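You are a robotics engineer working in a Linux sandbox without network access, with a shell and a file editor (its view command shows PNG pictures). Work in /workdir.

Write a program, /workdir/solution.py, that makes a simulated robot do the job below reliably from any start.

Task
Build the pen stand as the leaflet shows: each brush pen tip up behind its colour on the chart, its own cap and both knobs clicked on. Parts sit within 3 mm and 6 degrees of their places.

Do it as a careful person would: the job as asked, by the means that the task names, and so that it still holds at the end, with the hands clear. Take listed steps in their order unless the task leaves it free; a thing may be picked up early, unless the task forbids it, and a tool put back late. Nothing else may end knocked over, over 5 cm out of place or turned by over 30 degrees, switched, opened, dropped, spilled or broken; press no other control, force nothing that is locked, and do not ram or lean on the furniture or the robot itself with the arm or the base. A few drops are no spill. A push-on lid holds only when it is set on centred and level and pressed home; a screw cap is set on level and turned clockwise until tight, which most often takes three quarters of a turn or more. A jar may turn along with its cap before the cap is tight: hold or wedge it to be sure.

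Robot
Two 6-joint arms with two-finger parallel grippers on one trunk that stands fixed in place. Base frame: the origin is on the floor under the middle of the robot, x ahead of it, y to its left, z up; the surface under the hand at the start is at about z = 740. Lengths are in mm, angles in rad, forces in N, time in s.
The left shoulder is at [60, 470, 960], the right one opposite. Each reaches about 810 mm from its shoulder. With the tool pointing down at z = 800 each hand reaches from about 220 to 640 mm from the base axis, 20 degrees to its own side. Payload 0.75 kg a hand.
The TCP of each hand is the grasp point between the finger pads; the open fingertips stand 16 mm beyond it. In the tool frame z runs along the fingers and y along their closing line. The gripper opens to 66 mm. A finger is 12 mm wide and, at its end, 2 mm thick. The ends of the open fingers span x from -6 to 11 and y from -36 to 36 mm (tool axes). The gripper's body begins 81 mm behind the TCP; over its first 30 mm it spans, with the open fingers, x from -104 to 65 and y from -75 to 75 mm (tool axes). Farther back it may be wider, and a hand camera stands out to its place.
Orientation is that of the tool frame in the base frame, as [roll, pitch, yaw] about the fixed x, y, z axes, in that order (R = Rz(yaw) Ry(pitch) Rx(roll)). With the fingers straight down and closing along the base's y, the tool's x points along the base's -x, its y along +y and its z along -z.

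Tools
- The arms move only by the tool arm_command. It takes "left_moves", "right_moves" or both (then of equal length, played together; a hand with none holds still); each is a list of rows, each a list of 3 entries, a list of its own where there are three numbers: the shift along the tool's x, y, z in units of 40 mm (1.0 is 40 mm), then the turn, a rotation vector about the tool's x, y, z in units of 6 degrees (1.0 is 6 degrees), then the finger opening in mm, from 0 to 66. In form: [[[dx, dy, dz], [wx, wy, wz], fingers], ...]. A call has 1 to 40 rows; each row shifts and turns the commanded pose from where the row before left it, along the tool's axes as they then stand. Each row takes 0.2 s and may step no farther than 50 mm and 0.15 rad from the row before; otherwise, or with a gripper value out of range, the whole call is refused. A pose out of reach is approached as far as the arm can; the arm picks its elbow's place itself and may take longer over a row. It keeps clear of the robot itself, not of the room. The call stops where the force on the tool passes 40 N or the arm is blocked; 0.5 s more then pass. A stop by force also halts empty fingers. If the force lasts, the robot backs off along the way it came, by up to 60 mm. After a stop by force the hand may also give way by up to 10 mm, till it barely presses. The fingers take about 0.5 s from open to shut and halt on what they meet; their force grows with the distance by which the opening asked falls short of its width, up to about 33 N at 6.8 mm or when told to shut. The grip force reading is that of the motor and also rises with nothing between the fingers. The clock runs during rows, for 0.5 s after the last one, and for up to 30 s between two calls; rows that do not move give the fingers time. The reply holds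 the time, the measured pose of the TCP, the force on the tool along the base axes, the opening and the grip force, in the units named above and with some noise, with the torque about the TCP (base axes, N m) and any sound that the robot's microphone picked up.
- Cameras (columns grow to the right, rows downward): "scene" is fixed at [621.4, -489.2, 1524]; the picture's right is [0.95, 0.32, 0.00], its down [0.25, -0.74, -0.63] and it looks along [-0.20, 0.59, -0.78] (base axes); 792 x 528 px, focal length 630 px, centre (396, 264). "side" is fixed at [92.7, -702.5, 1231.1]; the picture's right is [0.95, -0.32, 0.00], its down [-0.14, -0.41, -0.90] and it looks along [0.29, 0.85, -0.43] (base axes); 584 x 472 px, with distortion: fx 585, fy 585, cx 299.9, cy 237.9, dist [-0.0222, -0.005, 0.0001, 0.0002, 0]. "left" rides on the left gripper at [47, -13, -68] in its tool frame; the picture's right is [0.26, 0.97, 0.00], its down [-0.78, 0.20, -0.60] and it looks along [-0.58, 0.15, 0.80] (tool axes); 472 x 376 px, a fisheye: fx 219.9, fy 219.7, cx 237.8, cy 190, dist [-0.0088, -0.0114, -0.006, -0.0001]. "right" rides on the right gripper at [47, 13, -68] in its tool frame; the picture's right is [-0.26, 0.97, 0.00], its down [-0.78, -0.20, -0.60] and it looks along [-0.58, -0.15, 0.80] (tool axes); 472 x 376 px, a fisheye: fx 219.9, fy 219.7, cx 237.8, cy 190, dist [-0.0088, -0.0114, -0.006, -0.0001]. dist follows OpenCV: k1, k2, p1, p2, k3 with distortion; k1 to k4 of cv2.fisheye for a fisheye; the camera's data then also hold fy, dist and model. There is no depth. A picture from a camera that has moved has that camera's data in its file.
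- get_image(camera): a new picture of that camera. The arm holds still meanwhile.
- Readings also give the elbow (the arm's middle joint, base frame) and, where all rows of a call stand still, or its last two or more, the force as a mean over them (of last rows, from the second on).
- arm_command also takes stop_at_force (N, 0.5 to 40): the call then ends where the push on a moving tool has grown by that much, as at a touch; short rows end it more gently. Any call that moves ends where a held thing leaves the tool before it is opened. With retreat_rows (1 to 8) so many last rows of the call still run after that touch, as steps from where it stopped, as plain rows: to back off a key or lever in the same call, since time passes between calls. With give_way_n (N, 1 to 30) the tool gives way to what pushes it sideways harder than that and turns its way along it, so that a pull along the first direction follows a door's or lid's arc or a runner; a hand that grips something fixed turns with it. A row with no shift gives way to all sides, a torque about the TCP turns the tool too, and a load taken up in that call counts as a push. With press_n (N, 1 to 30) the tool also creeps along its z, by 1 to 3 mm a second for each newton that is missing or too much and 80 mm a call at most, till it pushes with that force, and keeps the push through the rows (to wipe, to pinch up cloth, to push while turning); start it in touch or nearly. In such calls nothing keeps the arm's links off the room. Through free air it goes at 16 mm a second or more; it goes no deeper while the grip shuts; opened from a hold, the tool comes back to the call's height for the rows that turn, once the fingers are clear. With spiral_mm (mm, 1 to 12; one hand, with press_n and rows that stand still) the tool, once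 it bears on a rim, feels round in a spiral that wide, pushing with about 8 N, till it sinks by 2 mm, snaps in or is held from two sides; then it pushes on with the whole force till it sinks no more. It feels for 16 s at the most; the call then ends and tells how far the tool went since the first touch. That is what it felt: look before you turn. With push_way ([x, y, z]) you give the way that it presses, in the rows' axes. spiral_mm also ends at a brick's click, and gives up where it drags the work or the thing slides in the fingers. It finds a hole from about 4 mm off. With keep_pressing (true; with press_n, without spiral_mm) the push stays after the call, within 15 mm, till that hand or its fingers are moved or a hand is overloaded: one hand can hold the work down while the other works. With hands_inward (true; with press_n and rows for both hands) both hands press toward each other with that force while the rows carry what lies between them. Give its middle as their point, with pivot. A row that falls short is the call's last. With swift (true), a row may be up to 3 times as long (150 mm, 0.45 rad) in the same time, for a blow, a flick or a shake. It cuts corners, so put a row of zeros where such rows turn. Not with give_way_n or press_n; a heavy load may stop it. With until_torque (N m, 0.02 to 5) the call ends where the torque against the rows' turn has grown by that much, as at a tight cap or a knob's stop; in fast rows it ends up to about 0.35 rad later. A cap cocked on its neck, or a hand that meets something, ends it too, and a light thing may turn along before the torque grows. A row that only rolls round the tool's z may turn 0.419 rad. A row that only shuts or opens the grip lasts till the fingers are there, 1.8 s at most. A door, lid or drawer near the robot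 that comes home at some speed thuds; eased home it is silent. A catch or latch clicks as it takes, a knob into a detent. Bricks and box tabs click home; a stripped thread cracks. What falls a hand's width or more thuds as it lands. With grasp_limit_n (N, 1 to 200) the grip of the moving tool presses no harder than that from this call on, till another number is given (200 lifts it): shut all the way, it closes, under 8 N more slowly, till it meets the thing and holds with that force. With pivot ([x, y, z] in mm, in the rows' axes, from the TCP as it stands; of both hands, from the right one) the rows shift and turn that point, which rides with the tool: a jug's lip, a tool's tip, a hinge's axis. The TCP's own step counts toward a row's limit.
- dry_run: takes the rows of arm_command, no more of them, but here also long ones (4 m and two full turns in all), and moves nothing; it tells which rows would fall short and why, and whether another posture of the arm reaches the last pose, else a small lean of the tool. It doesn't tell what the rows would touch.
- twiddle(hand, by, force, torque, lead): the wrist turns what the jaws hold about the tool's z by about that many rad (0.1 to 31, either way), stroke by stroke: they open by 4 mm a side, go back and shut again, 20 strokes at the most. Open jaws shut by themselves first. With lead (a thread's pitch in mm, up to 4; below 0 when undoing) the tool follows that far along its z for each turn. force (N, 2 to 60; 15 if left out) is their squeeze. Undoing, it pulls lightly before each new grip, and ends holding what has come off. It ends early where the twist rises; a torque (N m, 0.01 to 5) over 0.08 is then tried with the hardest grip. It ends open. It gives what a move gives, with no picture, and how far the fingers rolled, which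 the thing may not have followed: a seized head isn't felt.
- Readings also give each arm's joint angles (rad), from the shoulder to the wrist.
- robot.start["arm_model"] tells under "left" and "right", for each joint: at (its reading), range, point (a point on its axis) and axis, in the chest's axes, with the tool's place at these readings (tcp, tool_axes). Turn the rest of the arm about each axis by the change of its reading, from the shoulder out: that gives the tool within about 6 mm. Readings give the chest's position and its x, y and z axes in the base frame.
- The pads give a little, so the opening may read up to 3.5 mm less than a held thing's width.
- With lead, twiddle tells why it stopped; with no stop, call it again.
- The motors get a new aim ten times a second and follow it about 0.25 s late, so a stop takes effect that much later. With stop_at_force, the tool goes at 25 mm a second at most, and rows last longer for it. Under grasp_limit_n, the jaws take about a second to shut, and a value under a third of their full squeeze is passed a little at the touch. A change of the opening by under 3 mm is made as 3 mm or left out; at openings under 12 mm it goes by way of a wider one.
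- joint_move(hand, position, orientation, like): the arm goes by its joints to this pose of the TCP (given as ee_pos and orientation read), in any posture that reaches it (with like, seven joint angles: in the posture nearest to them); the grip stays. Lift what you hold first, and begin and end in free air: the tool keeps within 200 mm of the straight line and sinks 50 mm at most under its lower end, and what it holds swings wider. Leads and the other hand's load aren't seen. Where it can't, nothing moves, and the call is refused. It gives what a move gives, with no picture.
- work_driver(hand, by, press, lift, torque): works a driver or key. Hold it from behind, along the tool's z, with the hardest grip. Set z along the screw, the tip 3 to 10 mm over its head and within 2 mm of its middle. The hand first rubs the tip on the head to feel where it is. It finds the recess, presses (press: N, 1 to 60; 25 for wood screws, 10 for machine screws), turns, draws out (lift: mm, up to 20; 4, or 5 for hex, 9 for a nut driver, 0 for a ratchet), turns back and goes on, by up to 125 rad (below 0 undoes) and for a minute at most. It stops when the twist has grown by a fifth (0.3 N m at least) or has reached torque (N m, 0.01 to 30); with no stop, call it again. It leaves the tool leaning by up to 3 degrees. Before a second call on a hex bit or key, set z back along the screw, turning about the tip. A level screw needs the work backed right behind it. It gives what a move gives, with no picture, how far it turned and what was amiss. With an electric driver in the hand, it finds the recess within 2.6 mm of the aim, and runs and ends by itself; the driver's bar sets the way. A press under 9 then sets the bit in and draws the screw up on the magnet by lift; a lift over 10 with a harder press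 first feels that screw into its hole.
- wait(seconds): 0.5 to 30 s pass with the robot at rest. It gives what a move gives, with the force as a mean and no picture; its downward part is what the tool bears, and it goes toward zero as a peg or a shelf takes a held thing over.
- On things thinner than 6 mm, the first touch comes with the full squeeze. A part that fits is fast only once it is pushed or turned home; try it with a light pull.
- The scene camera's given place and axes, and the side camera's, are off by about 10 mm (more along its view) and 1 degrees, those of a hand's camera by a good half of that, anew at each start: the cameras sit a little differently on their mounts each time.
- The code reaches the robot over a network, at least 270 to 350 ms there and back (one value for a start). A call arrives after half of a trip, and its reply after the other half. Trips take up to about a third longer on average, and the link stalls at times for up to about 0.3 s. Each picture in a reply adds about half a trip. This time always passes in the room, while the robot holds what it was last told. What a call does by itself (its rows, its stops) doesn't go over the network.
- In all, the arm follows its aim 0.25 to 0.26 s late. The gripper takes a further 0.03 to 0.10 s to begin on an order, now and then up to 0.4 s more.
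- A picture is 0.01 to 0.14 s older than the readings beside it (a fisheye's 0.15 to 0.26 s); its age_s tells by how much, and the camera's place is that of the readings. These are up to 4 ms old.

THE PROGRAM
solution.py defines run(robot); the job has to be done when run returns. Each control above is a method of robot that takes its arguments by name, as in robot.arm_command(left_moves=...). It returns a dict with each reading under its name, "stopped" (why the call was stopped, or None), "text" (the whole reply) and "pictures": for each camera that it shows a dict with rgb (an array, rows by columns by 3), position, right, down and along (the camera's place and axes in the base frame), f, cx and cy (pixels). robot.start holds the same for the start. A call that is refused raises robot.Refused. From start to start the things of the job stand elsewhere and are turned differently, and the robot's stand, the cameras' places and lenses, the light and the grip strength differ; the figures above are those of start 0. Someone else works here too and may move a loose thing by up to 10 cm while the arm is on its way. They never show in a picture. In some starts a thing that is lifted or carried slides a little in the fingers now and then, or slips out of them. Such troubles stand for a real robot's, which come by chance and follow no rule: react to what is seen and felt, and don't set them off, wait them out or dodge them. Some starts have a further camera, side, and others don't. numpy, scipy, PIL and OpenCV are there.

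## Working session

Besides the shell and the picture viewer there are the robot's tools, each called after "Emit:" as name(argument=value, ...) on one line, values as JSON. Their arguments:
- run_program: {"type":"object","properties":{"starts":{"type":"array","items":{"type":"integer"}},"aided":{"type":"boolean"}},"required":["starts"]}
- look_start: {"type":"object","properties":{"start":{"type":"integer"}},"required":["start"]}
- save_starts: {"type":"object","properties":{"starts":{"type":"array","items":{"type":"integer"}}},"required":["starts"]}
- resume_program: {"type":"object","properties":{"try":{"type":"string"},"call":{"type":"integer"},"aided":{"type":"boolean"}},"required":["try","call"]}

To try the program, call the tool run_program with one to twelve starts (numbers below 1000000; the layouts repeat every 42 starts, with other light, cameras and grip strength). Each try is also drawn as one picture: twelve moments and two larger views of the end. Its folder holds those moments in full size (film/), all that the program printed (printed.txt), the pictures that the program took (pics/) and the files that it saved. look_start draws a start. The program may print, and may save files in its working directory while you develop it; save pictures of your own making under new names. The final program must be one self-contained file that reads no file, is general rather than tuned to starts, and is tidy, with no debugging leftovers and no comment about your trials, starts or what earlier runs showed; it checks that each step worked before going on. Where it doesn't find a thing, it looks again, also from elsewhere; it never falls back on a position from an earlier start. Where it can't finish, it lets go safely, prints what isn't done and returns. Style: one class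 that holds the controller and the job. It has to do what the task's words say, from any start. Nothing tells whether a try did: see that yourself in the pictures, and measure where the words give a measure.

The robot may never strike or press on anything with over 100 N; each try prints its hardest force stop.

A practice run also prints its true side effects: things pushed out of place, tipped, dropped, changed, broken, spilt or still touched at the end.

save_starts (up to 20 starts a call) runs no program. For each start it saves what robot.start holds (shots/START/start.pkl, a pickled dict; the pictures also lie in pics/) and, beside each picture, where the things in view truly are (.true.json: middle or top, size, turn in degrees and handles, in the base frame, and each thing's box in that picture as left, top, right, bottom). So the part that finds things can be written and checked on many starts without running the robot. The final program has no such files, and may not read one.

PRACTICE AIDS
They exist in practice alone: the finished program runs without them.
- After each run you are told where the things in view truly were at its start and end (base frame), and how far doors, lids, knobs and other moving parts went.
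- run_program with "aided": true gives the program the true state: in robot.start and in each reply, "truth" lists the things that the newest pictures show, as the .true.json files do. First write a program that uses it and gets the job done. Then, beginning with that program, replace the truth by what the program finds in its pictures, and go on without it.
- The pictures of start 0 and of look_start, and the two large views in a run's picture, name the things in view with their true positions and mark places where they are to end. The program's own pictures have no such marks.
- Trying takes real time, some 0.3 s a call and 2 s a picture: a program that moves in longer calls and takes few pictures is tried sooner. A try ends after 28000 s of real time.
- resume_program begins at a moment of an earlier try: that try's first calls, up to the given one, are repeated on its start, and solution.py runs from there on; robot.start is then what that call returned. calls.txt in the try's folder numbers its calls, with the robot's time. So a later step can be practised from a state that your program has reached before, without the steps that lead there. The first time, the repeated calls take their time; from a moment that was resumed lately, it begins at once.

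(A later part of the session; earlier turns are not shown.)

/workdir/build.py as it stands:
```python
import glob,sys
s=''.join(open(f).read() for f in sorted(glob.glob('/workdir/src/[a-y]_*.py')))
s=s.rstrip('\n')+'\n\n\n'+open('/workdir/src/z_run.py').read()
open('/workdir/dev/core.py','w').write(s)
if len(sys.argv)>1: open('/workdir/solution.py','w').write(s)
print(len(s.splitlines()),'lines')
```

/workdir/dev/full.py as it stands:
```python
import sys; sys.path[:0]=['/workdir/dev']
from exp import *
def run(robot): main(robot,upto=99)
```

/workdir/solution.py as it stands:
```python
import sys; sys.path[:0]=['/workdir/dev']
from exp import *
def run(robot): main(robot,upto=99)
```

```bash
cd /workdir; cat src/c_pictures* src/f_find*
```

```text
# ---------------------------------------------------------------- pictures

def project(view, points):
    """Pixels of points given in the axes of a fisheye camera."""
    lens = view.lens
    x, y, z = np.moveaxis(points, -1, 0)
    radius = np.hypot(x, y) + 1e-9
    angle = np.minimum(np.arctan2(radius, z), 1.35)
    scale, square = 0.0, angle * angle
    for k in (*lens["dist"][::-1], 1):
        scale = scale * square + float(k)
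    scale *= angle / radius
    return np.stack([lens["cx"] + lens["f"] * x * scale,
                     lens["cy"] + lens["fy"] * y * scale], -1)


def framed(view, pixels):
    """Which pixels lie well within the picture and its circle."""
    height, width = view.rgb.shape[:2]
    u, v = pixels[..., 0], pixels[..., 1]
    return ((u > 4) & (u < width - 5) & (v > 4) & (v < height - 5)
            & (np.hypot(u - view.lens["cx"], v - view.lens["cy"]) < 225))


def sample(image, pixels, how=cv2.INTER_LINEAR):
    pixels = np.float32(pixels)
    return cv2.remap(image, pixels[..., 0], pixels[..., 1], how)


def imaged(view, edges, pose):
    """Edge samples in the picture: pixels, outward normals, and how pixels follow a motion."""
    pixels = project(view, apply(pose, edges.points))
    slopes = np.stack([project(view, apply(pose, edges.points + step)) - pixels
                       for step in 0.01 * np.eye(3)], -1) / 0.01
    along = unit(np.einsum("nij,nj->ni", slopes, edges.tangents))
    normals = along[:, ::-1] * (1, -1)
    normals *= np.sign(np.einsum("ni,nij,nj->n", normals, slopes, edges.outward))[:, None]
    return pixels, normals, np.concatenate([slopes, np.cross(edges.points[:, None], slopes)], 2)


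def edge_offsets(view, pixels, normals, materials, reach):
    """How far out each edge truly lies, and how strong it is there."""
    steps = np.arange(-reach - 1, reach + 1.1, 0.5)
    across = pixels[:, None] + normals[:, None] * steps[:, None]
    along = (normals[:, ::-1] * (1, -1))[:, None]
    colours = sum(sample(view.rgb, across + d * along, cv2.INTER_CUBIC) for d in (-0.8, 0, 0.8))
    change = (colours[:, :-2] - colours[:, 2:]) / 3
    drop = np.einsum("nsc,nc->ns", change, [TINT[material] for material in materials])
    either = ~np.isin(materials, BY_TINT_ALONE)
    drop[either] = np.maximum(drop, 0.3 * norm(change, axis=2))[either]
    before, here, after = drop[:, :-2], drop[:, 1:-1], drop[:, 2:]
    steps = steps[2:-2]
    peaks = here * ((here >= before) & (here >= after))
    best = np.arange(len(pixels)), np.argmax(peaks * np.exp(-(steps / reach) ** 2), 1)
    bend = np.minimum(before[best] - 2 * here[best] + after[best], -1e-6)
    between_steps = np.clip((before[best] - after[best]) / (2 * bend), -1, 1)
    return steps[best[1]] + 0.5 * between_steps, peaks[best]


@lru_cache(maxsize=18)
def slope_map(view, material, blur):
    """The way in which a material's tint drops at each pixel, about 1 long at an edge."""
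    level = cv2.GaussianBlur(view.rgb @ np.float32(TINT[material]), (0, 0), blur)
    slope = -np.dstack([cv2.Sobel(level, -1, 1, 0), cv2.Sobel(level, -1, 0, 1)]) / 8
    return slope / (norm(slope, axis=2, keepdims=True) + 12 / blur)


RANDOM = np.random.default_rng(0)


def rough_fit(view, edges, pose, cov):
    """The likely motion that lays the edges on the picture, by ever narrower random search."""
    pixels, normals, slopes = imaged(view, edges, pose)
    root = np.linalg.cholesky(cov)
    _, sizes, ways = np.linalg.svd((slopes @ root).reshape(-1, 6), full_matrices=False)
    sizes /= np.sqrt(len(pixels))
    if sizes[0] < 1.2:
        return np.zeros(6)
    root = root @ ways.T
    chosen = np.linspace(0, len(pixels) - 1, min(len(pixels), 110)).astype(int)
    count = int(np.clip(150 * np.prod(np.maximum(sizes / 1.5, 1)), 400, 15000))
    guesses = 1.3 * RANDOM.standard_normal((count, 6))
    for blur, scatter in ((2.5, 2.5), (2.5, 1.5), (1.2, 0.8), (1.2, 0.0)):
        steps = guesses @ root.T
        turns = Rotation.from_rotvec(steps[:, 3:]).as_matrix()
        moved = edges.points[chosen] @ turns.transpose(0, 2, 1) + steps[:, None, :3]
        at = project(view, np.float32(apply(pose, moved)))
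        score = -0.006 * (guesses ** 2).sum(1)
        for material in set(edges.materials[chosen]):
            mine = edges.materials[chosen] == material
            found, shade = ((sample(slope_map(view, tint, blur), at[:, mine])
                             * normals[chosen[mine]]).sum(2) for tint in (material, "dark"))
            if material not in BY_TINT_ALONE:
                found = np.maximum(found, 0.6 * abs(shade))
            score += found.sum(1) / len(chosen)
        best = guesses[np.argsort(-score)[:12]]
        noise = np.minimum(0.5, scatter / sizes) * RANDOM.standard_normal((40, 12, 6))
        guesses = np.r_[best, (best + noise).reshape(-1, 6)]
    return root @ best[0]


# Besides its motion, the fit of a thing allows for flaws of the picture, in pixels:
# a slip either way, bloom and, as sheen eats into its colours, the size of a round part.
FLAWS = np.diag(1 / np.array([0.15, 0.15, 0.35, 0.3]) ** 2)
EDGE_NOISE = 0.5


def design_matrix(edges, pixels, normals, slopes):
    """How the edges' offsets follow the motion and the flaws."""
    spokes = pixels - pixels.mean(0)
    growth = edges.round * (normals * spokes).sum(1) / norm(spokes, axis=1).mean()
    return np.c_[np.einsum("ni,nij->nj", normals, slopes), normals, np.ones(len(normals)), growth]


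def information(design, weights):
    """What edges of these weights tell about the motion alone."""
    data = design.T @ (design * weights[:, None]) / EDGE_NOISE ** 2
    return data[:6, :6] - data[:6, 6:] @ inv(data[6:, 6:] + FLAWS) @ data[6:, :6]


def fine_fit(view, edges, pose, cov, step, trust=1.0):
    """Refines a motion. Also gives its information matrix and the share of edges found."""
    prior = block_diag(inv(cov), FLAWS) * EDGE_NOISE ** 2 / trust
    for reach in (4, 3, 2, 2):
        pixels, normals, slopes = imaged(view, edges, pose @ motion(step))
        offsets, strength = edge_offsets(view, pixels, normals, edges.materials, reach)
        design, change = design_matrix(edges, pixels, normals, slopes), np.zeros(10)
        for scale in (reach / 2, reach / 3, reach / 4):
            weights = (np.clip((strength - 3) / 10, 0, 1)
                       / (1 + ((offsets - design @ change) / scale) ** 2))
            change = np.linalg.solve(design.T @ (design * weights[:, None]) + prior,
                                     design.T @ (weights * offsets) - prior[:, :6] @ step)
        step = step + change[:6]
    change[6:] = np.clip(change[6:], -0.8, 0.8)
    found = (strength > 4) & (abs(offsets - design @ change) < 0.9)
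    sides = sample(view.rgb, pixels[:, None] + normals[:, None] * np.array([[-2], [2]]))
    burnt = ~found & (sides[..., :2].min((1, 2)) > 235)
    share = np.average(found, weights=edges.worth * (1 - 0.9 * burnt))
    return step, information(design, trust * weights), share


def within(values, low, high, fringe):
    """1 from low to high, fading to 0 over a fringe."""
    return np.clip(1 + np.minimum(values - low, high - values) / fringe, 0, 1)


def in_hue(rgb, low, high, palest, fullest):
    """How well each pixel lies in a range of hue and saturation, from 0 to 1."""
    red, green, blue = rgb = np.moveaxis(rgb, 2, 0)
    hue = np.degrees(np.arctan2(0.866 * (green - blue), red - (green + blue) / 2))
    saturation = np.ptp(rgb, axis=0) / (rgb.max(0) + 15)
    return (within((hue - low + 90) % 360 - 90, 0, high - low, 7)
            * within(saturation, palest, fullest, 0.1))


@lru_cache(maxsize=130)
def likeness(view, material):
    """How much each pixel looks like a material, from 0 to 255."""
    rgb, exposed = view.rgb / view.cast, view.rgb / view.white
    value = rgb.max(2)
    if material == "cream":
        like = np.minimum(rgb[..., :2].mean(2) / np.percentile(value, 95), 1)
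    elif material == "black":
        grey = within(np.ptp(rgb, axis=2) / (value + 15), 0, 0.15, 0.1)
        like = within(value / view.brightness, 0, 0.55, 0.25) * grey
    else:
        plain, burnt = HUES[material]
        pale = 0.8 * within(exposed.max(2), 0.95, 9, 0.25)
        like = np.maximum(in_hue(rgb, *plain), pale * in_hue(255 * exposed, *burnt))
    return np.uint8(255 * like)


def evidence(views, material, points):
    """How much the views show a material at each of a table of points, from 0 to 1."""
    total, count = np.zeros((2, *points.shape[:2]), np.float32)
    for view in views:
        back = np.float32(inv(view.pose))
        pixels = project(view, apply(back, np.float32(points)))
        free = sample(view.free, pixels)
        total += sample(likeness(view, material), pixels) * free
        count += free
    return total / (255 * (count + 0.3))


def resemblance(shape, pose, views):
    """How well the colours in the views agree with a shape at a pose."""
    return sum(weight * evidence(views, material, apply(pose, points)[None]).mean()
               for material, weight, points in shape.spots)


def hollowness(view, face):
    """The logarithm of how much brighter the rim of a cap's end shows than its middle."""
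    middle, rim = (sample(view.rgb, project(view, apply(face, ring(radius, 0, 24)))[None]).max(2)
                   for radius in (2.5, 6.3))
    return np.log((np.median(rim) + 10) / (middle.mean() + 10))


# The part of the table that is searched.
CELL = 3.0
GRID = np.stack(np.meshgrid(np.arange(180, 820, CELL), np.arange(-560, 520, CELL), TABLE,
                            indexing="ij"), -1)[:, :, 0]


def candidates(shape, views, near, roam):
    """Resting poses in which a shape agrees with the colours in the views, best first."""
    levels, found = {}, []
    unlikely = (norm(GRID[..., :2] - near, axis=2) / roam) ** 2
    rows, columns = unlikely.shape
    for rest in shape.rests:
        upright = shape.round and rest[2, 2] > 0.9
        best, yaws = np.zeros((2, rows, columns), np.float32)
        for yaw in radians(np.arange(0, 1 if upright else 360, 10 if shape.round else 3)):
            score = np.zeros_like(best)
            for material, weight, points in shape.spots:
                for x, y, z in apply(turn("z", yaw) @ rest, points):
                    height = 6 * max(round(z / 6), 0)
                    if (material, height) not in levels:
                        level = evidence(views, material, GRID + (0, 0, height))
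                        levels[material, height] = np.pad(level, 60)
                    i, j = 60 + round(x / CELL), 60 + round(y / CELL)
                    level = levels[material, height][i:i + rows, j:j + columns]
                    score += weight / len(points) * level
            yaws[score > best], best = yaw, np.maximum(score, best)
        peaks = np.argwhere((best == cv2.dilate(best, np.ones((7, 7)))) & (best > 0.08))
        best = best + (0.1 if rest is shape.rests[0] else -0.15 * upright) - unlikely
        found += [(best[i, j], shift(*GRID[i, j]) @ turn("z", yaws[i, j]) @ rest)
                  for i, j in peaks]
    return sorted(found, key=lambda pair: -pair[0])


    # ------------------------------------------------------------ finding things

    def overview(self, hand, x, y, reach=270):
        """A picture from high above a place on the table, or as near to that as the arm gets."""
        for point in np.linspace((x, y, TABLE), (420, -250 * SIDE[hand], TABLE), 12):
            heading = np.degrees(np.arctan2(*(point - shoulder(hand))[1::-1])) / 2
            for lean in range(0, 60, 8):
                q = inverse(hand, self.gaze(hand, point, heading, lean, 0, reach), REACH - 25)
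                if q is not None and self.route(hand, q) is not None:
                    self.travel(hand, q)
                    return self.take_view(hand)
        raise Trouble(f"the {hand} hand cannot look there")

    def rematch(self, view, node, enough=0.55):
        """Fits a node to an earlier picture."""
        self.adopt(view.reading)
        share = self.match(view, node, enough)
        view.pose = self.pose(self.arms[view.hand].camera)
        return share

    def survey(self):
        """Pictures of the whole table."""
        views = []
        for hand in sorted(HANDS, key=lambda hand: abs(self.pose(self.arms[hand].tool)[1, 3])):
            self.rest(OTHER[hand])
            for x, y in ((620, 100), (470, 70), (310, 90), (310, 320), (470, 330), (620, 330)):
                views.append(self.overview(hand, x, -SIDE[hand] * y))
        return views

    def fit_fingers(self, hand, views):
        """Places a camera by its own fingers, which are dark and steady in all its pictures."""
        pictures = [self.lenses[hand]["rgb"]] + [view.lens["rgb"] for view in views if view.hand == hand]
        level, change = np.mean(pictures, 0), 3 * np.std(pictures, 0)
        for enough, mix in product((0.96, 0.92, 0.85, 0.7), (0.5, 1, 0)):
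            blend = {**self.lenses[hand], "rgb": mix * change + (1 - mix) * level}
            view = self.new_view(hand, blend, self.reading)
            if (self.match(view, self.arms[hand].tool, enough) or 0) >= enough:
                return

    def find_foot(self, views):
        """Looks for the foot picture by picture, as these do not agree before calibration."""
        results = []
        for view in views:
            self.adopt(self.prepare(view).reading)
            before = self.belief()
            for (_, pose), flip in product(candidates(FOOT, [view], (480, 40), 1500)[:2], (0, 1)):
                guess = pose @ turn("z", flip * np.pi) @ shift(y=-2 * ROW_Y * flip)
                self.assume(self.foot, None, guess, spread((14, 14, 0.5), (0.2, 0.2, 3)))
                share = self.match(view, self.foot, 0.85) or 0
                pose, _ = self.relation(self.arms[view.hand].camera, self.foot)
                edges = self.outline(view, self.foot, pose)
                if share >= 0.85 and edges and len(edges.points) > 200:
                    results.append((share, self.belief()))
                self.believe(before)
            if results and max(share for share, _ in results) > 0.97:
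                break
        if results:
            self.believe(max(results, key=lambda result: result[0])[1])
        self.adopt(self.reading)
        return bool(results)

    def calibrate(self):
        """Surveys the table, and learns the robot's errors from its fingers and from the foot."""
        views = self.survey()
        for hand in HANDS:
            self.fit_fingers(hand, views)
        unknown = self.cov.copy()
        if not self.find_foot(views[7:8] + views[1:2] + views):
            for hand, x, y in product(HANDS, (400, 540), (-100, 30, 160)):
                self.rest(OTHER[hand])
                if self.find_foot([self.overview(hand, x, y, 240)]):
                    break
            else:
                raise Trouble("the foot is not to be seen")
        for view in sorted(views, key=lambda view: norm((view.pose - self.foot.local)[:3, 3])):
            self.rematch(view, self.foot, 0.95)
        self.adopt(self.reading)
        close = []
        for hand in (views[-1].hand, views[0].hand):
            at = self.arms[hand].joints.at
            self.rest(OTHER[hand])
            for reach in (240, 200, 170, 170):
                q = self.vantage(hand, self.pose(self.foot)[:3, 3], [self.foot],
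                                 lambda: np.linalg.slogdet(self.cov[at, at])[1],
                                 (reach, reach + 60), rolls=(-70, 0, 70))
                if q is not None:
                    self.travel(hand, q)
                    close.append(self.take_view(hand))
                    self.match(close[-1], self.foot, 0.8)
        # A second pass, starting near the answer, is free of the first one's rough guesses.
        self.cov = unknown
        self.loosen(self.foot, spread((20, 20, 0.5), (0.2, 0.2, 4)))
        for view in close + views:
            self.rematch(view, self.foot, 0.8)
        return [self.prepare(view) for view in views]

    def verify(self, part, pose, views, unevenness):
        """Fits a part that rests near a pose to the nearest pictures. Gives how well they agree."""
        error = resting_error(part.shape, pose, 3 + unevenness / 2, 4 + unevenness, unevenness)
        self.assume(part, None, pose, error)
        shares = []
        for view in sorted(views, key=lambda view: norm(view.pose[:3, 3] - self.middle(part))):
            share = self.rematch(view, part, 0.6)
            shares += [] if share is None else [share]
            if len(shares) == (4 if max(shares, default=0) > 0.55 else 2):
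                break
        return sum(sorted(shares)[-3:]) / (min(len(shares), 3) + 0.2)

    def find(self, part, views, near, roam=1500, unevenness=0.4):
        """Searches pictures for a part that lies or stands somewhere, likely near a place.

        Gives how convincing the best find is, or 0 if there is none.
        """
        part.parent = part.local = None
        others, before, results = gather(self.solids()), self.belief(), []
        for score, pose in candidates(part.shape, views, near, roam)[:50]:
            if len(results) == 20 or any(0.95 + score / 2 < result[0] for result in results):
                break
            part.local = pose
            if distance([self.middle(part)], others)[0] > 2:
                score -= resemblance(part.shape, part.local, views)
                agreement = self.verify(part, pose, views, unevenness)
                score += resemblance(part.shape, part.local, views)
                score -= 0.3 * sum(norm(self.middle(part) - miss) < 7 for miss in part.misses)
                fits = agreement > 0.7 and distance([self.middle(part)], others)[0] > 2
                results.append((fits * (agreement + score / 2), self.belief()))
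            self.believe(before)
        quality, belief = max([(0, before)] + results, key=lambda result: result[0])
        self.believe(belief)
        self.adopt(self.reading)
        self.results = results
        # The odds that a cap's open end is where it is thought to be: sure on a peg.
        part.odds = float(quality > 0 and part.local[2, 2] > 0.9 and part.local[2, 3] > TABLE + 5)
        return quality
```

```bash
cd /workdir; cat src/d_filter* src/z_run.py
```

```text
# ---------------------------------------------------------------- the robot and its job

JOINT_ERROR = radians([1.2, 0.6, 0.6, 3.0, 2.0, 3.0])
MOUNT_ERROR = spread((4.5, 4.5, 8), 0.6)
WOBBLE = spread(0.5, 0.15)
SWAY = spread((0.6, 0.9, 0.2), (0.6, 0.1, 0.25))  # of the deck on its pillars
MODEL_ERROR = spread(0.06, 0.05)

SURE = 0.95  # the quality of a find that needs no further search


class PenStand:
    """The controller of both arms, and the job."""

    def __init__(self, robot):
        self.robot = robot
        self.cov = np.zeros((0, 0))
        self.nodes = []
        self.arms = {hand: self.new_arm(hand) for hand in HANDS}
        self.foot = self.new_node("foot", FOOT)
        self.pillars = [self.new_node("pillar", PILLAR) for _ in PILLAR_X]
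        self.deck = self.new_node("deck", DECK)
        self.knobs = [self.new_node("knob", KNOB) for _ in PILLAR_X]
        self.chart = self.new_node("chart", CHART)
        self.pens = [self.new_node(colour + " pen", PEN[colour]) for colour in COLOURS]
        self.caps = [self.new_node(colour + " cap", CAP[colour]) for colour in COLOURS]
        self.parts, self.done = [node for node in self.nodes if node.shape], [self.foot]
        unexplored = solid(block(150, 900, -900, 900, 0, 75), pitch=300)
        self.furniture = [(STAND, np.eye(4)), (unexplored, shift(z=TABLE))]
        self.lenses = {hand: robot.start["pictures"][hand] for hand in HANDS}
        self.reading, self.clicked, self.shunned = robot.start, False, []
        self.adopt(robot.start)

    # ------------------------------------------------------------ what is where

    def new_node(self, name, shape=None, parent=None, local=None, error=np.zeros(6)):
        """Adds six states to the filter: the pose of a thing in its parent's frame."""
        node = Record(name=name, shape=shape, parent=parent, local=local, misses=[],
                      at=slice(len(self.cov), len(self.cov) + 6))
        self.cov = block_diag(self.cov, np.diag(error ** 2))
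        self.nodes.append(node)
        return node

    def new_arm(self, hand):
        start, picture = self.robot.start, self.robot.start["pictures"][hand]
        axes = np.array([picture[way] for way in ("right", "down", "along")]).T
        camera = frame(Rotation.from_matrix(axes).as_matrix(), picture["position"])
        q = self.read_joints(start, hand)
        mount = inv(forward(hand, q)) @ camera
        joints = self.new_node("joints", error=JOINT_ERROR)
        tool = self.new_node("tool", None, hand, np.eye(4), WOBBLE)
        return Record(
            q=q, width=OPEN, opening=OPEN, offsets=np.zeros(6), joints=joints,
            tool=tool, camera=self.new_node("camera", None, tool, mount, MOUNT_ERROR),
            aim=q - play(hand, q).mean(0), more_play=np.zeros((2, 6)), holds=None, grip=None)

    @staticmethod
    def read_joints(reading, hand):
        """The six joint angles, steadied by the finer reading of the tool's pose."""
        axes = Rotation.from_euler("xyz", reading[hand + "_orientation"]).as_matrix()
        read = frame(axes, reading[hand + "_ee_pos"])
        q = np.delete(reading[hand + "_joint angles"], 2)
        slopes, stiffness = jacobian(hand, q), np.diag(1 / spread(0.1, 0.03) ** 2)
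        return q + np.linalg.solve(slopes.T @ stiffness @ slopes + np.eye(6) / 0.001 ** 2,
                                   slopes.T @ stiffness @ between(forward(hand, q), read))

    def adopt(self, reading):
        for hand, arm in self.arms.items():
            arm.width = reading[hand + "_gripper_width"]
            self.suppose(hand, self.read_joints(reading, hand))

    def suppose(self, hand, q):
        """Takes an arm to stand at these readings. Its wobble fades as it moves."""
        arm = self.arms[hand]
        moved, arm.q = abs(q - arm.q).max(), q
        if moved > 0.0015:
            self.fade(arm.tool, np.eye(4), 0.9 * np.exp(-moved / 0.6), WOBBLE)

    def fade(self, node, usual, kept, error):
        """Keeps a share of how far a node is off its usual pose, and allows for new errors."""
        node.local = usual @ motion(kept * between(usual, node.local))
        self.cov[node.at] *= kept
        self.cov[:, node.at] *= kept
        self.loosen(node, np.sqrt(1 - kept ** 2) * error)

    def pose(self, node):
        if node.parent is None:
            return node.local
        if node.parent in HANDS:
            arm = self.arms[node.parent]
            return forward(node.parent, arm.q + arm.offsets) @ node.local
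        return self.pose(node.parent) @ node.local

    def middle(self, part):
        return apply(self.pose(part), part.shape.solid.cloud.mean(0))

    def sensitivity(self, node):
        """How a node's pose follows the states of the filter."""
        rows = np.zeros((6, len(self.cov)))
        if node.parent in HANDS:
            arm = self.arms[node.parent]
            rows[:, arm.joints.at] = jacobian(node.parent, arm.q + arm.offsets)
        elif node.parent:
            rows = adjoint(inv(node.local)) @ self.sensitivity(node.parent)
        rows[:, node.at] += np.eye(6)
        return rows

    def relation(self, base, node):
        """A node's pose in another's frame, and how that follows the states."""
        pose = inv(self.pose(base)) @ self.pose(node)
        return pose, self.sensitivity(node) - adjoint(inv(pose)) @ self.sensitivity(base)

    def loosen(self, node, error):
        self.cov[node.at, node.at] += np.diag(error ** 2)

    def assume(self, node, parent, local, error):
        """Forgets what was known of a node and starts from a new guess."""
        node.parent, node.local = parent, local
        self.cov[node.at] = self.cov[:, node.at] = 0
        self.loosen(node, error)

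    def correct(self, change):
        for arm in self.arms.values():
            arm.offsets = arm.offsets + change[arm.joints.at]
        for node in self.nodes:
            if node.local is not None:
                node.local = node.local @ motion(change[node.at])

    def narrow(self, rows, told):
        """Lessens the uncertainty by the information that a picture told about a pose."""
        shared = rows @ self.cov
        cov = shared @ rows.T + np.diag(MODEL_ERROR ** 2)
        self.cov = self.cov - shared.T @ np.linalg.solve(np.eye(6) + told @ cov, told) @ shared
        self.cov = (self.cov + self.cov.T) / 2

    def belief(self):
        return (self.cov.copy(), [(node.parent, node.local) for node in self.nodes],
                [(arm.offsets, arm.q) for arm in self.arms.values()])

    def believe(self, belief):
        self.cov = belief[0].copy()
        for node, (parent, local) in zip(self.nodes, belief[1]):
            node.parent, node.local = parent, local
        for arm, (offsets, q) in zip(self.arms.values(), belief[2]):
            arm.offsets, arm.q = offsets, q

    def solids(self, but=(), seen_by=None):
        """The hands and all known parts as (solid, pose) pairs."""
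        things = [(arm.tool, gripper(round(arm.width + 1.4 * bool(arm.holds)), hand != seen_by))
                  for hand, arm in self.arms.items()]
        things += [(part, part.shape.solid) for part in self.parts if part.local is not None]
        return [(body, self.pose(node)) for node, body in things if node not in but]

    # ------------------------------------------------------------ seeing

    def take_view(self, hand):
        picture = self.robot.get_image(camera=hand)["pictures"][hand]
        return self.new_view(hand, picture, self.reading)

    def new_view(self, hand, picture, reading):
        rgb = cv2.GaussianBlur(np.float32(picture["rgb"]), (0, 0), 0.6)
        return Record(hand=hand, rgb=rgb, lens=picture, reading=reading,
                      pose=self.pose(self.arms[hand].camera))

    def prepare(self, view):
        """Readies a view for a search: where hands do not block it, and the table's colour."""
        self.adopt(view.reading)
        view.pose = self.pose(self.arms[view.hand].camera)
        height, width = view.rgb.shape[:2]
        pixels = np.dstack(np.meshgrid(np.arange(0, width, 4), np.arange(0, height, 4))) + 1.5
        flat = (pixels - (view.lens["cx"], view.lens["cy"])) / view.lens["f"]
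        angle = norm(flat, axis=2, keepdims=True)
        rays = np.dstack([unit(flat) * np.sin(angle), np.cos(angle)]).reshape(-1, 3)
        hands = gather(self.solids(self.parts, view.hand))
        blocked = hidden(view.pose[:3, 3], apply(view.pose, 400 * rays), hands)
        free = np.float32(framed(view, pixels) & ~blocked.reshape(angle.shape[:2]))
        free = cv2.erode(free, np.ones((3, 3)))
        downward = (rays @ view.pose[2, :3] < -0.7).reshape(free.shape)
        table = np.median(view.rgb[1::4, 1::4][(free > 0) & downward], axis=0)
        view.brightness, view.cast = table.mean(), table / table.mean()
        view.white = np.maximum(np.percentile(view.rgb, 99.5, axis=(0, 1)), 215)
        view.free = cv2.resize(free, (width, height))
        self.adopt(self.reading)
        return view

    def outline(self, view, node, pose):
        """The edges of a node, at a pose in the camera's frame, that the picture can show."""
        eye = inv(pose)[:3, 3]
        arm = self.arms[view.hand]
        groups = node.shape.edges(eye) if node.shape else finger_edges(arm.width)
        if not groups:
            return None
        points, tangents, outward = (np.vstack([g[k] for g in groups]) for k in range(3))
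        materials = np.concatenate([[g[3]] * len(g[0]) for g in groups])
        aside = np.cross(tangents, points - eye)
        keep = framed(view, project(view, apply(pose, points)))
        keep &= norm(aside, axis=1) > 0.15 * norm(points - eye, axis=1)
        aside = unit(aside) * np.sign((aside * outward).sum(1, keepdims=True))
        aside *= 2.2 * norm(points - eye, axis=1, keepdims=True) / view.lens["f"]
        is_round = bool(node.shape and node.shape.round)
        if is_round:
            keep &= ~hidden(eye, points + aside, gather([(node.shape.solid, np.eye(4))]))
        others, world = gather(self.solids([node], view.hand)), self.pose(arm.camera) @ pose
        for side in (aside, -aside):
            keep[keep] &= ~hidden(apply(world, eye), apply(world, (points + side)[keep]), others)
        if keep.sum() < 10:
            return None
        return Record(points=points[keep], tangents=tangents[keep], outward=outward[keep],
                      materials=materials[keep], worth=1 - 0.8 * np.isin(materials[keep], FAINT),
                      round=is_round)

    def match(self, view, node, enough=0.55):
        """Fits a node to a picture and, if it fits, learns from that.

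        Gives the share of its edges that were found, or None if it is out of sight.
        """
        camera, before = self.arms[view.hand].camera, self.belief()
        # A part in the camera's own hand shows the same errors in every picture.
        trust = 0.25 if node is self.arms[view.hand].holds else 1.0
        for last in (False, True):
            pose, rows = self.relation(camera, node)
            cov = rows @ self.cov @ rows.T + np.diag(MODEL_ERROR ** 2)
            edges, fits = self.outline(view, node, pose), []
            guesses = [rough_fit(view, edges, pose, cov) if edges and not last else np.zeros(6)]
            if node in (self.foot, self.deck) and cov[0, 0] > 4 ** 2 and not last:
                # A row of holes also fits when it is one hole off.
                guesses += [guesses[0] + (pitch, 0, 0, 0, 0, 0) for pitch in (-32, 32)]
            for step in guesses:
                if step.any():
                    edges = self.outline(view, node, pose @ motion(step))
                if edges:
                    fits.append(fine_fit(view, edges, pose, cov, step, trust))
            if not fits:
                self.believe(before)
                return None
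            step, told, share = max(fits, key=lambda fit: fit[2])
            pull = np.linalg.solve(cov, step)
            if share < enough or step @ pull > 40:
                self.believe(before)
                return min(share, enough - 0.01)
            self.correct(self.cov @ rows.T @ pull)
            if (abs(step) < spread(3, 1.5)).all():
                break
        self.narrow(rows, told)
        return share

def run(robot):
    PenStand(robot).build()
```

Emit:
resume_program(try="038_start54", call=1, aided=true)

```text
start 54: the program ran to its end; ended at 2 s after 0 calls; force stops 0; side effects: none; picture: runs/039_start54/film.png
truly, at the start (base frame, mm): pen stand foot middle [557.0, 6.0, 752.0], turned -92.0 degrees; pillar middle [648.0, 4.0, 776.0], turned -164.0 degrees; pillar middle [474.0, -399.0, 776.0], turned -128.0 degrees; pen deck middle [462.0, -176.0, 756.0], turned -88.0 degrees; colour chart middle [650.0, 168.0, 765.0], turned -86.0 degrees; red brush pen middle [388.0, 128.0, 759.0], turned -93.0 degrees; orange brush pen middle [393.0, 236.0, 759.0], turned -93.0 degrees; yellow brush pen middle [384.0, 55.0, 759.0], turned -93.0 degrees; green brush pen middle [391.0, 200.0, 759.0], turned -93.0 degrees; blue brush pen middle [395.0, 271.0, 759.0], turned -93.0 degrees; purple brush pen middle [386.0, 91.0, 759.0], turned -93.0 degrees; pink brush pen middle [389.0, 163.0, 759.0], turned -93.0 degrees; pillar knob middle [555.0, -244.0, 765.0], turned -69.0 degrees; pillar knob middle [577.0, -300.0, 765.0], turned -69.0 degrees; red brush pen cap middle [363.0, -94.0, 768.0], turned -90.0 degrees; orange brush pen cap middle [364.0, -214.0, 768.0], turned -90.0 degrees
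truly, at the end (base frame, mm): pen stand foot middle [557.0, 6.0, 752.0], turned -92.0 degrees; pillar middle [648.0, 4.0, 776.0], turned -164.0 degrees; pillar middle [474.0, -399.0, 776.0], turned -128.0 degrees; pen deck middle [462.0, -176.0, 756.0], turned -88.0 degrees; colour chart middle [650.0, 168.0, 765.0], turned -86.0 degrees; red brush pen middle [388.0, 128.0, 759.0], turned -93.0 degrees; orange brush pen middle [393.0, 236.0, 759.0], turned -93.0 degrees; yellow brush pen middle [384.0, 55.0, 759.0], turned -93.0 degrees; green brush pen middle [391.0, 200.0, 759.0], turned -93.0 degrees; blue brush pen middle [395.0, 271.0, 759.0], turned -93.0 degrees; purple brush pen middle [386.0, 91.0, 759.0], turned -93.0 degrees; pink brush pen middle [389.0, 163.0, 759.0], turned -93.0 degrees; pillar knob middle [555.0, -244.0, 765.0], turned -69.0 degrees; pillar knob middle [577.0, -300.0, 765.0], turned -69.0 degrees; red brush pen cap middle [363.0, -94.0, 768.0], turned -90.0 degrees; orange brush pen cap middle [364.0, -214.0, 768.0], turned -90.0 degrees
{'OPENBLAS_NUM_THREADS': '1', 'OMP_NUM_THREADS': '1'} 2 2 2
scipy.libs/libscipy_openblas-68440149.so 1
py.libs/libscipy_openblas64_-fdde5778.so 1
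```

```bash
cd /workdir; python3 build.py; cp dev/full.py solution.py
```

```text
2139 lines
```

Emit:
run_program(starts=[31,32,33,34,36,37,38,40], aided=true)

```text
start 31: the program ran to its end; ended at 1390 s after 737 calls; force stops 0; side effects: none; picture: runs/040_start31/film.png
truly, at the start (base frame, mm): pen stand foot middle [515.0, 62.0, 752.0], turned -84.0 degrees; pillar middle [621.0, 25.0, 776.0], turned 102.0 degrees; pillar middle [519.0, -270.0, 776.0], turned 171.0 degrees; pen deck middle [407.0, -139.0, 756.0], turned -91.0 degrees; colour chart middle [645.0, 228.0, 765.0], turned -101.0 degrees; red brush pen middle [348.0, 134.0, 759.0], turned -84.0 degrees; orange brush pen middle [337.0, 242.0, 759.0], turned -84.0 degrees; yellow brush pen middle [356.0, 62.0, 759.0], turned -84.0 degrees; green brush pen middle [341.0, 206.0, 759.0], turned -84.0 degrees; blue brush pen middle [334.0, 276.0, 759.0], turned -84.0 degrees; purple brush pen middle [352.0, 97.0, 759.0], turned -84.0 degrees; pink brush pen middle [345.0, 169.0, 759.0], turned -84.0 degrees; pillar knob middle [599.0, -145.0, 765.0], turned -100.0 degrees; pillar knob middle [589.0, -204.0, 765.0], turned -100.0 degrees; red brush pen cap middle [317.0, -129.0, 768.0], turned -98.0 degrees; orange brush pen cap middle [300.0, -248.0, 768.0], turned -98.0 degrees
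truly, at the end (base frame, mm): pen stand foot middle [515.0, 62.0, 752.0], turned -84.0 degrees; pillar middle [510.0, 192.0, 787.0], turned 48.0 degrees; pillar middle [536.0, -67.0, 787.0], turned -155.0 degrees; pen deck middle [523.0, 62.0, 808.0], turned -84.0 degrees; colour chart middle [489.0, 59.0, 770.0], turned -84.0 degrees; red brush pen middle [513.0, 158.0, 818.0], turned -72.0 degrees; orange brush pen middle [516.0, 126.0, 818.0], turned -76.0 degrees; yellow brush pen middle [520.0, 94.0, 818.0], turned -73.0 degrees; green brush pen middle [523.0, 63.0, 818.0], turned -97.0 degrees; blue brush pen middle [527.0, 31.0, 818.0], turned -95.0 degrees; purple brush pen middle [530.0, -1.0, 818.0], turned -95.0 degrees; pink brush pen middle [533.0, -33.0, 818.0], turned -112.0 degrees; pillar knob middle [510.0, 192.0, 821.0], turned -36.0 degrees; pillar knob middle [536.0, -67.0, 821.0], turned -92.0 degrees; red brush pen cap middle [513.0, 158.0, 878.0], turned -31.0 degrees; orange brush pen cap middle [516.0, 126.0, 878.0], turned 164.0 degrees
The pen stand is built.
calls 737 real 1520 robot 1268 cpu 162 MB 411

start 32: the program ran to its end; ended at 1386 s after 785 calls; force stops 0; side effects: none; picture: runs/040_start32/film.png
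truly, at the start (base frame, mm): pen stand foot middle [517.0, 131.0, 752.0], turned -85.0 degrees; pillar middle [628.0, -172.0, 776.0], turned 128.0 degrees; pillar middle [502.0, -51.0, 776.0], turned 96.0 degrees; pen deck middle [407.0, -40.0, 756.0], turned -90.0 degrees; colour chart middle [612.0, 215.0, 765.0], turned -86.0 degrees; red brush pen middle [339.0, 296.0, 759.0], turned -97.0 degrees; orange brush pen middle [352.0, 403.0, 759.0], turned -97.0 degrees; yellow brush pen middle [329.0, 224.0, 759.0], turned -97.0 degrees; green brush pen middle [348.0, 367.0, 759.0], turned -97.0 degrees; blue brush pen middle [357.0, 438.0, 759.0], turned -97.0 degrees; purple brush pen middle [334.0, 259.0, 759.0], turned -97.0 degrees; pink brush pen middle [343.0, 331.0, 759.0], turned -97.0 degrees; pillar knob middle [486.0, -132.0, 765.0], turned -72.0 degrees; pillar knob middle [504.0, -189.0, 765.0], turned -72.0 degrees; red brush pen cap middle [333.0, 77.0, 768.0], turned -96.0 degrees; orange brush pen cap middle [321.0, -43.0, 768.0], turned -96.0 degrees
truly, at the end (base frame, mm): pen stand foot middle [517.0, 131.0, 752.0], turned -85.0 degrees; pillar middle [536.0, 3.0, 787.0], turned 174.0 degrees; pillar middle [512.0, 262.0, 787.0], turned 39.0 degrees; pen deck middle [524.0, 133.0, 808.0], turned -85.0 degrees; colour chart middle [491.0, 129.0, 770.0], turned -85.0 degrees; red brush pen middle [515.0, 227.0, 818.0], turned 179.0 degrees; orange brush pen middle [518.0, 196.0, 818.0], turned -58.0 degrees; yellow brush pen middle [521.0, 164.0, 818.0], turned -57.0 degrees; green brush pen middle [524.0, 132.0, 818.0], turned -80.0 degrees; blue brush pen middle [528.0, 100.0, 819.0], turned -59.0 degrees; purple brush pen middle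 [530.0, 68.0, 818.0], turned -74.0 degrees; pink brush pen middle [533.0, 37.0, 818.0], turned -73.0 degrees; pillar knob middle [512.0, 262.0, 821.0], turned -20.0 degrees; pillar knob middle [536.0, 3.0, 821.0], turned -9.0 degrees; red brush pen cap middle [515.0, 227.0, 878.0], turned -79.0 degrees; orange brush pen cap middle [518.0, 196.0, 878.0], turned -92.0 degrees
The pen stand is built.
calls 785 real 1612 robot 1371 cpu 164 MB 406

start 33: the program ran to its end; ended at 250 s after 91 calls; force stops 0; side effects: none; picture: runs/040_start33/film.png
truly, at the start (base frame, mm): pen stand foot middle [404.0, -11.0, 752.0], turned -89.0 degrees; pillar middle [658.0, -211.0, 776.0], turned 51.0 degrees; pillar middle [518.0, -2.0, 776.0], turned -139.0 degrees; pen deck middle [320.0, -161.0, 756.0], turned -91.0 degrees; colour chart middle [503.0, 156.0, 765.0], turned -90.0 degrees; red brush pen middle [268.0, 130.0, 759.0], turned -93.0 degrees; orange brush pen middle [273.0, 238.0, 759.0], turned -93.0 degrees; yellow brush pen middle [264.0, 57.0, 759.0], turned -93.0 degrees; green brush pen middle [271.0, 202.0, 759.0], turned -93.0 degrees; blue brush pen middle [275.0, 273.0, 759.0], turned -93.0 degrees; purple brush pen middle [266.0, 93.0, 759.0], turned -93.0 degrees; pink brush pen middle [269.0, 165.0, 759.0], turned -93.0 degrees; pillar knob middle [396.0, -287.0, 765.0], turned -71.0 degrees; pillar knob middle [415.0, -344.0, 765.0], turned -71.0 degrees; red brush pen cap middle [233.0, -170.0, 768.0], turned -88.0 degrees; orange brush pen cap middle [237.0, -290.0, 768.0], turned -88.0 degrees
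truly, at the end (base frame, mm): pen stand foot middle [405.0, -11.0, 752.0], turned -89.0 degrees; pillar middle [658.0, -211.0, 776.0], turned 51.0 degrees; pillar middle [411.0, 119.0, 787.0], turned -78.0 degrees; pen deck middle [320.0, -161.0, 756.0], turned -91.0 degrees; colour chart middle [503.0, 156.0, 765.0], turned -90.0 degrees; red brush pen middle [268.0, 130.0, 759.0], turned -93.0 degrees; orange brush pen middle [273.0, 238.0, 759.0], turned -93.0 degrees; yellow brush pen middle [264.0, 57.0, 759.0], turned -93.0 degrees; green brush pen middle [271.0, 202.0, 759.0], turned -93.0 degrees; blue brush pen middle [275.0, 273.0, 759.0], turned -93.0 degrees; purple brush pen middle [266.0, 93.0, 759.0], turned -93.0 degrees; pink brush pen middle [269.0, 165.0, 759.0], turned -93.0 degrees; pillar knob middle [396.0, -287.0, 765.0], turned -71.0 degrees; pillar knob middle [415.0, -344.0, 765.0], turned -71.0 degrees; red brush pen cap middle [233.0, -170.0, 768.0], turned -88.0 degrees; orange brush pen cap middle [237.0, -290.0, 768.0], turned -88.0 degrees
Trouble: no grip takes the pillar to its place.
Trouble: no grip takes the pillar to its place.
Not in place: pillar, deck, knob, knob, chart, red pen, orange pen, yellow pen, green pen, blue pen, purple pen, pink pen, red cap, orange cap, yellow cap, green cap, blue cap, purple cap, pink cap
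calls 91 real 310 robot 144 cpu 81 MB 369

start 34: the program ran to its end; ended at 1547 s after 815 calls; force stops 0; side effects: none; picture: runs/040_start34/film.png
truly, at the start (base frame, mm): pen stand foot middle [518.0, -40.0, 752.0], turned -86.0 degrees; pillar middle [714.0, -308.0, 776.0], turned 144.0 degrees; pillar middle [491.0, -266.0, 776.0], turned 123.0 degrees; pen deck middle [415.0, -264.0, 756.0], turned -92.0 degrees; colour chart middle [631.0, 143.0, 765.0], turned -83.0 degrees; red brush pen middle [370.0, 74.0, 759.0], turned -103.0 degrees; orange brush pen middle [394.0, 180.0, 759.0], turned -103.0 degrees; yellow brush pen middle [354.0, 3.0, 759.0], turned -103.0 degrees; green brush pen middle [386.0, 144.0, 759.0], turned -103.0 degrees; blue brush pen middle [402.0, 214.0, 759.0], turned -103.0 degrees; purple brush pen middle [362.0, 38.0, 759.0], turned -103.0 degrees; pink brush pen middle [378.0, 108.0, 759.0], turned -103.0 degrees; pillar knob middle [489.0, -350.0, 765.0], turned -75.0 degrees; pillar knob middle [504.0, -408.0, 765.0], turned -75.0 degrees; red brush pen cap middle [325.0, -262.0, 768.0], turned -94.0 degrees; orange brush pen cap middle [318.0, -382.0, 768.0], turned -94.0 degrees
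truly, at the end (base frame, mm): pen stand foot middle [515.0, -40.0, 752.0], turned -85.0 degrees; pillar middle [533.0, -169.0, 787.0], turned 74.0 degrees; pillar middle [512.0, 90.0, 787.0], turned -98.0 degrees; pen deck middle [522.0, -39.0, 808.0], turned 95.0 degrees; colour chart middle [488.0, -42.0, 770.0], turned -85.0 degrees; red brush pen middle [515.0, 57.0, 818.0], turned -88.0 degrees; orange brush pen middle [518.0, 24.0, 818.0], turned -97.0 degrees; yellow brush pen middle [521.0, -8.0, 819.0], turned -95.0 degrees; green brush pen middle [523.0, -40.0, 818.0], turned -96.0 degrees; blue brush pen middle [525.0, -71.0, 818.0], turned -92.0 degrees; purple brush pen middle [528.0, -103.0, 818.0], turned -92.0 degrees; pink brush pen middle [531.0, -134.0, 818.0], turned -120.0 degrees; pillar knob middle [512.0, 90.0, 821.0], turned 34.0 degrees; pillar knob middle [533.0, -169.0, 821.0], turned 11.0 degrees; red brush pen cap middle [515.0, 57.0, 878.0], turned 46.0 degrees; orange brush pen cap middle [518.0, 24.0, 878.0], turned -119.0 degrees
136 the pillar slid in the fingers
The pen stand is built.
calls 815 real 1776 robot 1490 cpu 189 MB 431

start 36: the program ran to its end; ended at 1355 s after 719 calls; force stops 0; side effects: none; picture: runs/040_start36/film.png
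truly, at the start (base frame, mm): pen stand foot middle [517.0, -18.0, 752.0], turned -90.0 degrees; pillar middle [584.0, -150.0, 776.0], turned -154.0 degrees; pillar middle [669.0, -217.0, 776.0], turned 174.0 degrees; pen deck middle [408.0, -237.0, 756.0], turned -84.0 degrees; colour chart middle [606.0, 108.0, 765.0], turned -84.0 degrees; red brush pen middle [367.0, 116.0, 759.0], turned -107.0 degrees; orange brush pen middle [399.0, 219.0, 759.0], turned -107.0 degrees; yellow brush pen middle [346.0, 46.0, 759.0], turned -107.0 degrees; green brush pen middle [388.0, 184.0, 759.0], turned -107.0 degrees; blue brush pen middle [409.0, 252.0, 759.0], turned -107.0 degrees; purple brush pen middle [356.0, 80.0, 759.0], turned -107.0 degrees; pink brush pen middle [377.0, 149.0, 759.0], turned -107.0 degrees; pillar knob middle [514.0, -254.0, 765.0], turned -108.0 degrees; pillar knob middle [496.0, -311.0, 765.0], turned -108.0 degrees; red brush pen cap middle [304.0, -148.0, 768.0], turned -84.0 degrees; orange brush pen cap middle [316.0, -267.0, 768.0], turned -84.0 degrees
truly, at the end (base frame, mm): pen stand foot middle [514.0, -16.0, 752.0], turned -89.0 degrees; pillar middle [519.0, 114.0, 787.0], turned -171.0 degrees; pillar middle [525.0, -146.0, 787.0], turned -121.0 degrees; pen deck middle [522.0, -16.0, 808.0], turned 91.0 degrees; colour chart middle [488.0, -17.0, 770.0], turned -89.0 degrees; red brush pen middle [520.0, 80.0, 818.0], turned -93.0 degrees; orange brush pen middle [521.0, 48.0, 818.0], turned -100.0 degrees; yellow brush pen middle [522.0, 16.0, 818.0], turned -93.0 degrees; green brush pen middle [522.0, -17.0, 818.0], turned -101.0 degrees; blue brush pen middle [523.0, -48.0, 818.0], turned -114.0 degrees; purple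 brush pen middle [523.0, -80.0, 818.0], turned -123.0 degrees; pink brush pen middle [525.0, -112.0, 818.0], turned -128.0 degrees; pillar knob middle [519.0, 114.0, 821.0], turned -23.0 degrees; pillar knob middle [525.0, -146.0, 821.0], turned -41.0 degrees; red brush pen cap middle [520.0, 80.0, 878.0], turned -54.0 degrees; orange brush pen cap middle [521.0, 48.0, 878.0], turned -157.0 degrees
The pen stand is built.
calls 719 real 1498 robot 1273 cpu 138 MB 410

start 37: the program ran to its end; ended at 1411 s after 710 calls; force stops 0; side effects: none; picture: runs/040_start37/film.png
truly, at the start (base frame, mm): pen stand foot middle [472.0, 81.0, 752.0], turned -87.0 degrees; pillar middle [413.0, -143.0, 776.0], turned 127.0 degrees; pillar middle [496.0, -94.0, 776.0], turned -86.0 degrees; pen deck middle [357.0, -90.0, 756.0], turned -90.0 degrees; colour chart middle [570.0, 153.0, 765.0], turned -87.0 degrees; red brush pen middle [301.0, 213.0, 759.0], turned -84.0 degrees; orange brush pen middle [289.0, 320.0, 759.0], turned -84.0 degrees; yellow brush pen middle [309.0, 140.0, 759.0], turned -84.0 degrees; green brush pen middle [293.0, 284.0, 759.0], turned -84.0 degrees; blue brush pen middle [286.0, 355.0, 759.0], turned -84.0 degrees; purple brush pen middle [305.0, 176.0, 759.0], turned -84.0 degrees; pink brush pen middle [297.0, 247.0, 759.0], turned -84.0 degrees; pillar knob middle [481.0, -147.0, 765.0], turned -94.0 degrees; pillar knob middle [477.0, -207.0, 765.0], turned -94.0 degrees; red brush pen cap middle [275.0, -111.0, 768.0], turned -98.0 degrees; orange brush pen cap middle [301.0, -216.0, 748.0], turned -16.0 degrees
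truly, at the end (base frame, mm): pen stand foot middle [472.0, 81.0, 752.0], turned -87.0 degrees; pillar middle [487.0, -48.0, 787.0], turned 172.0 degrees; pillar middle [472.0, 211.0, 787.0], turned -8.0 degrees; pen deck middle [479.0, 81.0, 808.0], turned -87.0 degrees; colour chart middle [446.0, 79.0, 770.0], turned -87.0 degrees; red brush pen middle [474.0, 176.0, 818.0], turned -76.0 degrees; orange brush pen middle [476.0, 145.0, 818.0], turned -80.0 degrees; yellow brush pen middle [478.0, 113.0, 818.0], turned -72.0 degrees; green brush pen middle [480.0, 81.0, 818.0], turned -80.0 degrees; blue brush pen middle [482.0, 49.0, 818.0], turned -80.0 degrees; purple brush pen middle [483.0, 17.0, 818.0], turned -98.0 degrees; pink brush pen middle [486.0, -15.0, 818.0], turned -98.0 degrees; pillar knob middle [472.0, 211.0, 821.0], turned -174.0 degrees; pillar knob middle [487.0, -48.0, 821.0], turned -51.0 degrees; red brush pen cap middle [474.0, 176.0, 878.0], turned -36.0 degrees; orange brush pen cap middle [476.0, 145.0, 878.0], turned 109.0 degrees
The pen stand is built.
calls 710 real 1596 robot 1333 cpu 172 MB 423

start 38: the program ran to its end; ended at 1356 s after 728 calls; force stops 0; side effects: none; picture: runs/040_start38/film.png
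truly, at the start (base frame, mm): pen stand foot middle [512.0, 38.0, 752.0], turned -94.0 degrees; pillar middle [610.0, -316.0, 776.0], turned 130.0 degrees; pillar middle [369.0, -343.0, 776.0], turned -138.0 degrees; pen deck middle [393.0, -156.0, 756.0], turned -88.0 degrees; colour chart middle [607.0, 239.0, 765.0], turned -96.0 degrees; red brush pen middle [360.0, 158.0, 759.0], turned -103.0 degrees; orange brush pen middle [384.0, 263.0, 759.0], turned -103.0 degrees; yellow brush pen middle [344.0, 87.0, 759.0], turned -103.0 degrees; green brush pen middle [376.0, 228.0, 759.0], turned -103.0 degrees; blue brush pen middle [392.0, 297.0, 759.0], turned -103.0 degrees; purple brush pen middle [352.0, 122.0, 759.0], turned -103.0 degrees; pink brush pen middle [368.0, 192.0, 759.0], turned -103.0 degrees; pillar knob middle [480.0, -191.0, 765.0], turned -79.0 degrees; pillar knob middle [491.0, -250.0, 765.0], turned -79.0 degrees; red brush pen cap middle [313.0, -82.0, 768.0], turned -85.0 degrees; orange brush pen cap middle [323.0, -201.0, 768.0], turned -85.0 degrees
truly, at the end (base frame, mm): pen stand foot middle [510.0, 38.0, 752.0], turned -93.0 degrees; pillar middle [526.0, 167.0, 787.0], turned -94.0 degrees; pillar middle [511.0, -93.0, 787.0], turned -37.0 degrees; pen deck middle [518.0, 36.0, 808.0], turned -93.0 degrees; colour chart middle [484.0, 39.0, 770.0], turned -93.0 degrees; red brush pen middle [524.0, 133.0, 819.0], turned -180.0 degrees; orange brush pen middle [522.0, 100.0, 818.0], turned -68.0 degrees; yellow brush pen middle [521.0, 69.0, 818.0], turned -67.0 degrees; green brush pen middle [518.0, 36.0, 818.0], turned -82.0 degrees; blue brush pen middle [517.0, 4.0, 818.0], turned -83.0 degrees; purple brush pen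 middle [515.0, -27.0, 818.0], turned -83.0 degrees; pink brush pen middle [512.0, -59.0, 818.0], turned -98.0 degrees; pillar knob middle [526.0, 167.0, 821.0], turned -42.0 degrees; pillar knob middle [511.0, -93.0, 821.0], turned -25.0 degrees; red brush pen cap middle [524.0, 133.0, 878.0], turned -55.0 degrees; orange brush pen cap middle [522.0, 100.0, 878.0], turned -147.0 degrees
160 the deck is not where it should be
The pen stand is built.
calls 728 real 1513 robot 1262 cpu 157 MB 418

start 40: the program ran to its end; ended at 1418 s after 775 calls; force stops 0; side effects: none; picture: runs/040_start40/film.png
truly, at the start (base frame, mm): pen stand foot middle [471.0, 138.0, 752.0], turned -90.0 degrees; pillar middle [349.0, 84.0, 776.0], turned 172.0 degrees; pillar middle [472.0, -87.0, 776.0], turned 49.0 degrees; pen deck middle [357.0, -90.0, 756.0], turned -90.0 degrees; colour chart middle [559.0, 292.0, 765.0], turned -91.0 degrees; red brush pen middle [295.0, 219.0, 759.0], turned -87.0 degrees; orange brush pen middle [289.0, 327.0, 759.0], turned -87.0 degrees; yellow brush pen middle [299.0, 146.0, 759.0], turned -87.0 degrees; green brush pen middle [291.0, 291.0, 759.0], turned -87.0 degrees; blue brush pen middle [287.0, 362.0, 759.0], turned -87.0 degrees; purple brush pen middle [297.0, 182.0, 759.0], turned -87.0 degrees; pink brush pen middle [293.0, 254.0, 759.0], turned -87.0 degrees; pillar knob middle [512.0, -169.0, 765.0], turned -121.0 degrees; pillar knob middle [481.0, -221.0, 765.0], turned -121.0 degrees; red brush pen cap middle [262.0, -35.0, 768.0], turned -84.0 degrees; orange brush pen cap middle [275.0, -154.0, 768.0], turned -84.0 degrees
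truly, at the end (base frame, mm): pen stand foot middle [471.0, 138.0, 752.0], turned -90.0 degrees; pillar middle [479.0, 268.0, 787.0], turned -149.0 degrees; pillar middle [479.0, 8.0, 787.0], turned 11.0 degrees; pen deck middle [479.0, 138.0, 808.0], turned -90.0 degrees; colour chart middle [446.0, 138.0, 770.0], turned -90.0 degrees; red brush pen middle [479.0, 233.0, 818.0], turned 160.0 degrees; orange brush pen middle [479.0, 202.0, 818.0], turned -51.0 degrees; yellow brush pen middle [479.0, 170.0, 818.0], turned -67.0 degrees; green brush pen middle [479.0, 138.0, 818.0], turned -82.0 degrees; blue brush pen middle [480.0, 105.0, 818.0], turned -60.0 degrees; purple brush pen middle [479.0, 73.0, 818.0], turned -86.0 degrees; pink brush pen middle [479.0, 42.0, 818.0], turned -101.0 degrees; pillar knob middle [409.0, 58.0, 749.0], turned -45.0 degrees; pillar knob middle [479.0, 8.0, 821.0], turned -31.0 degrees; red brush pen cap middle [479.0, 233.0, 878.0], turned 8.0 degrees; orange brush pen cap middle [479.0, 202.0, 878.0], turned -68.0 degrees
163 the knob is not where it should be
173 the knob is not where it should be
183 the knob is not where it should be
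231 the knob is not where it should be
Trouble: no grip takes the knob to its place.
Trouble: no grip takes the knob to its place.
Not in place: knob
calls 775 real 1566 robot 1301 cpu 176 MB 520
```

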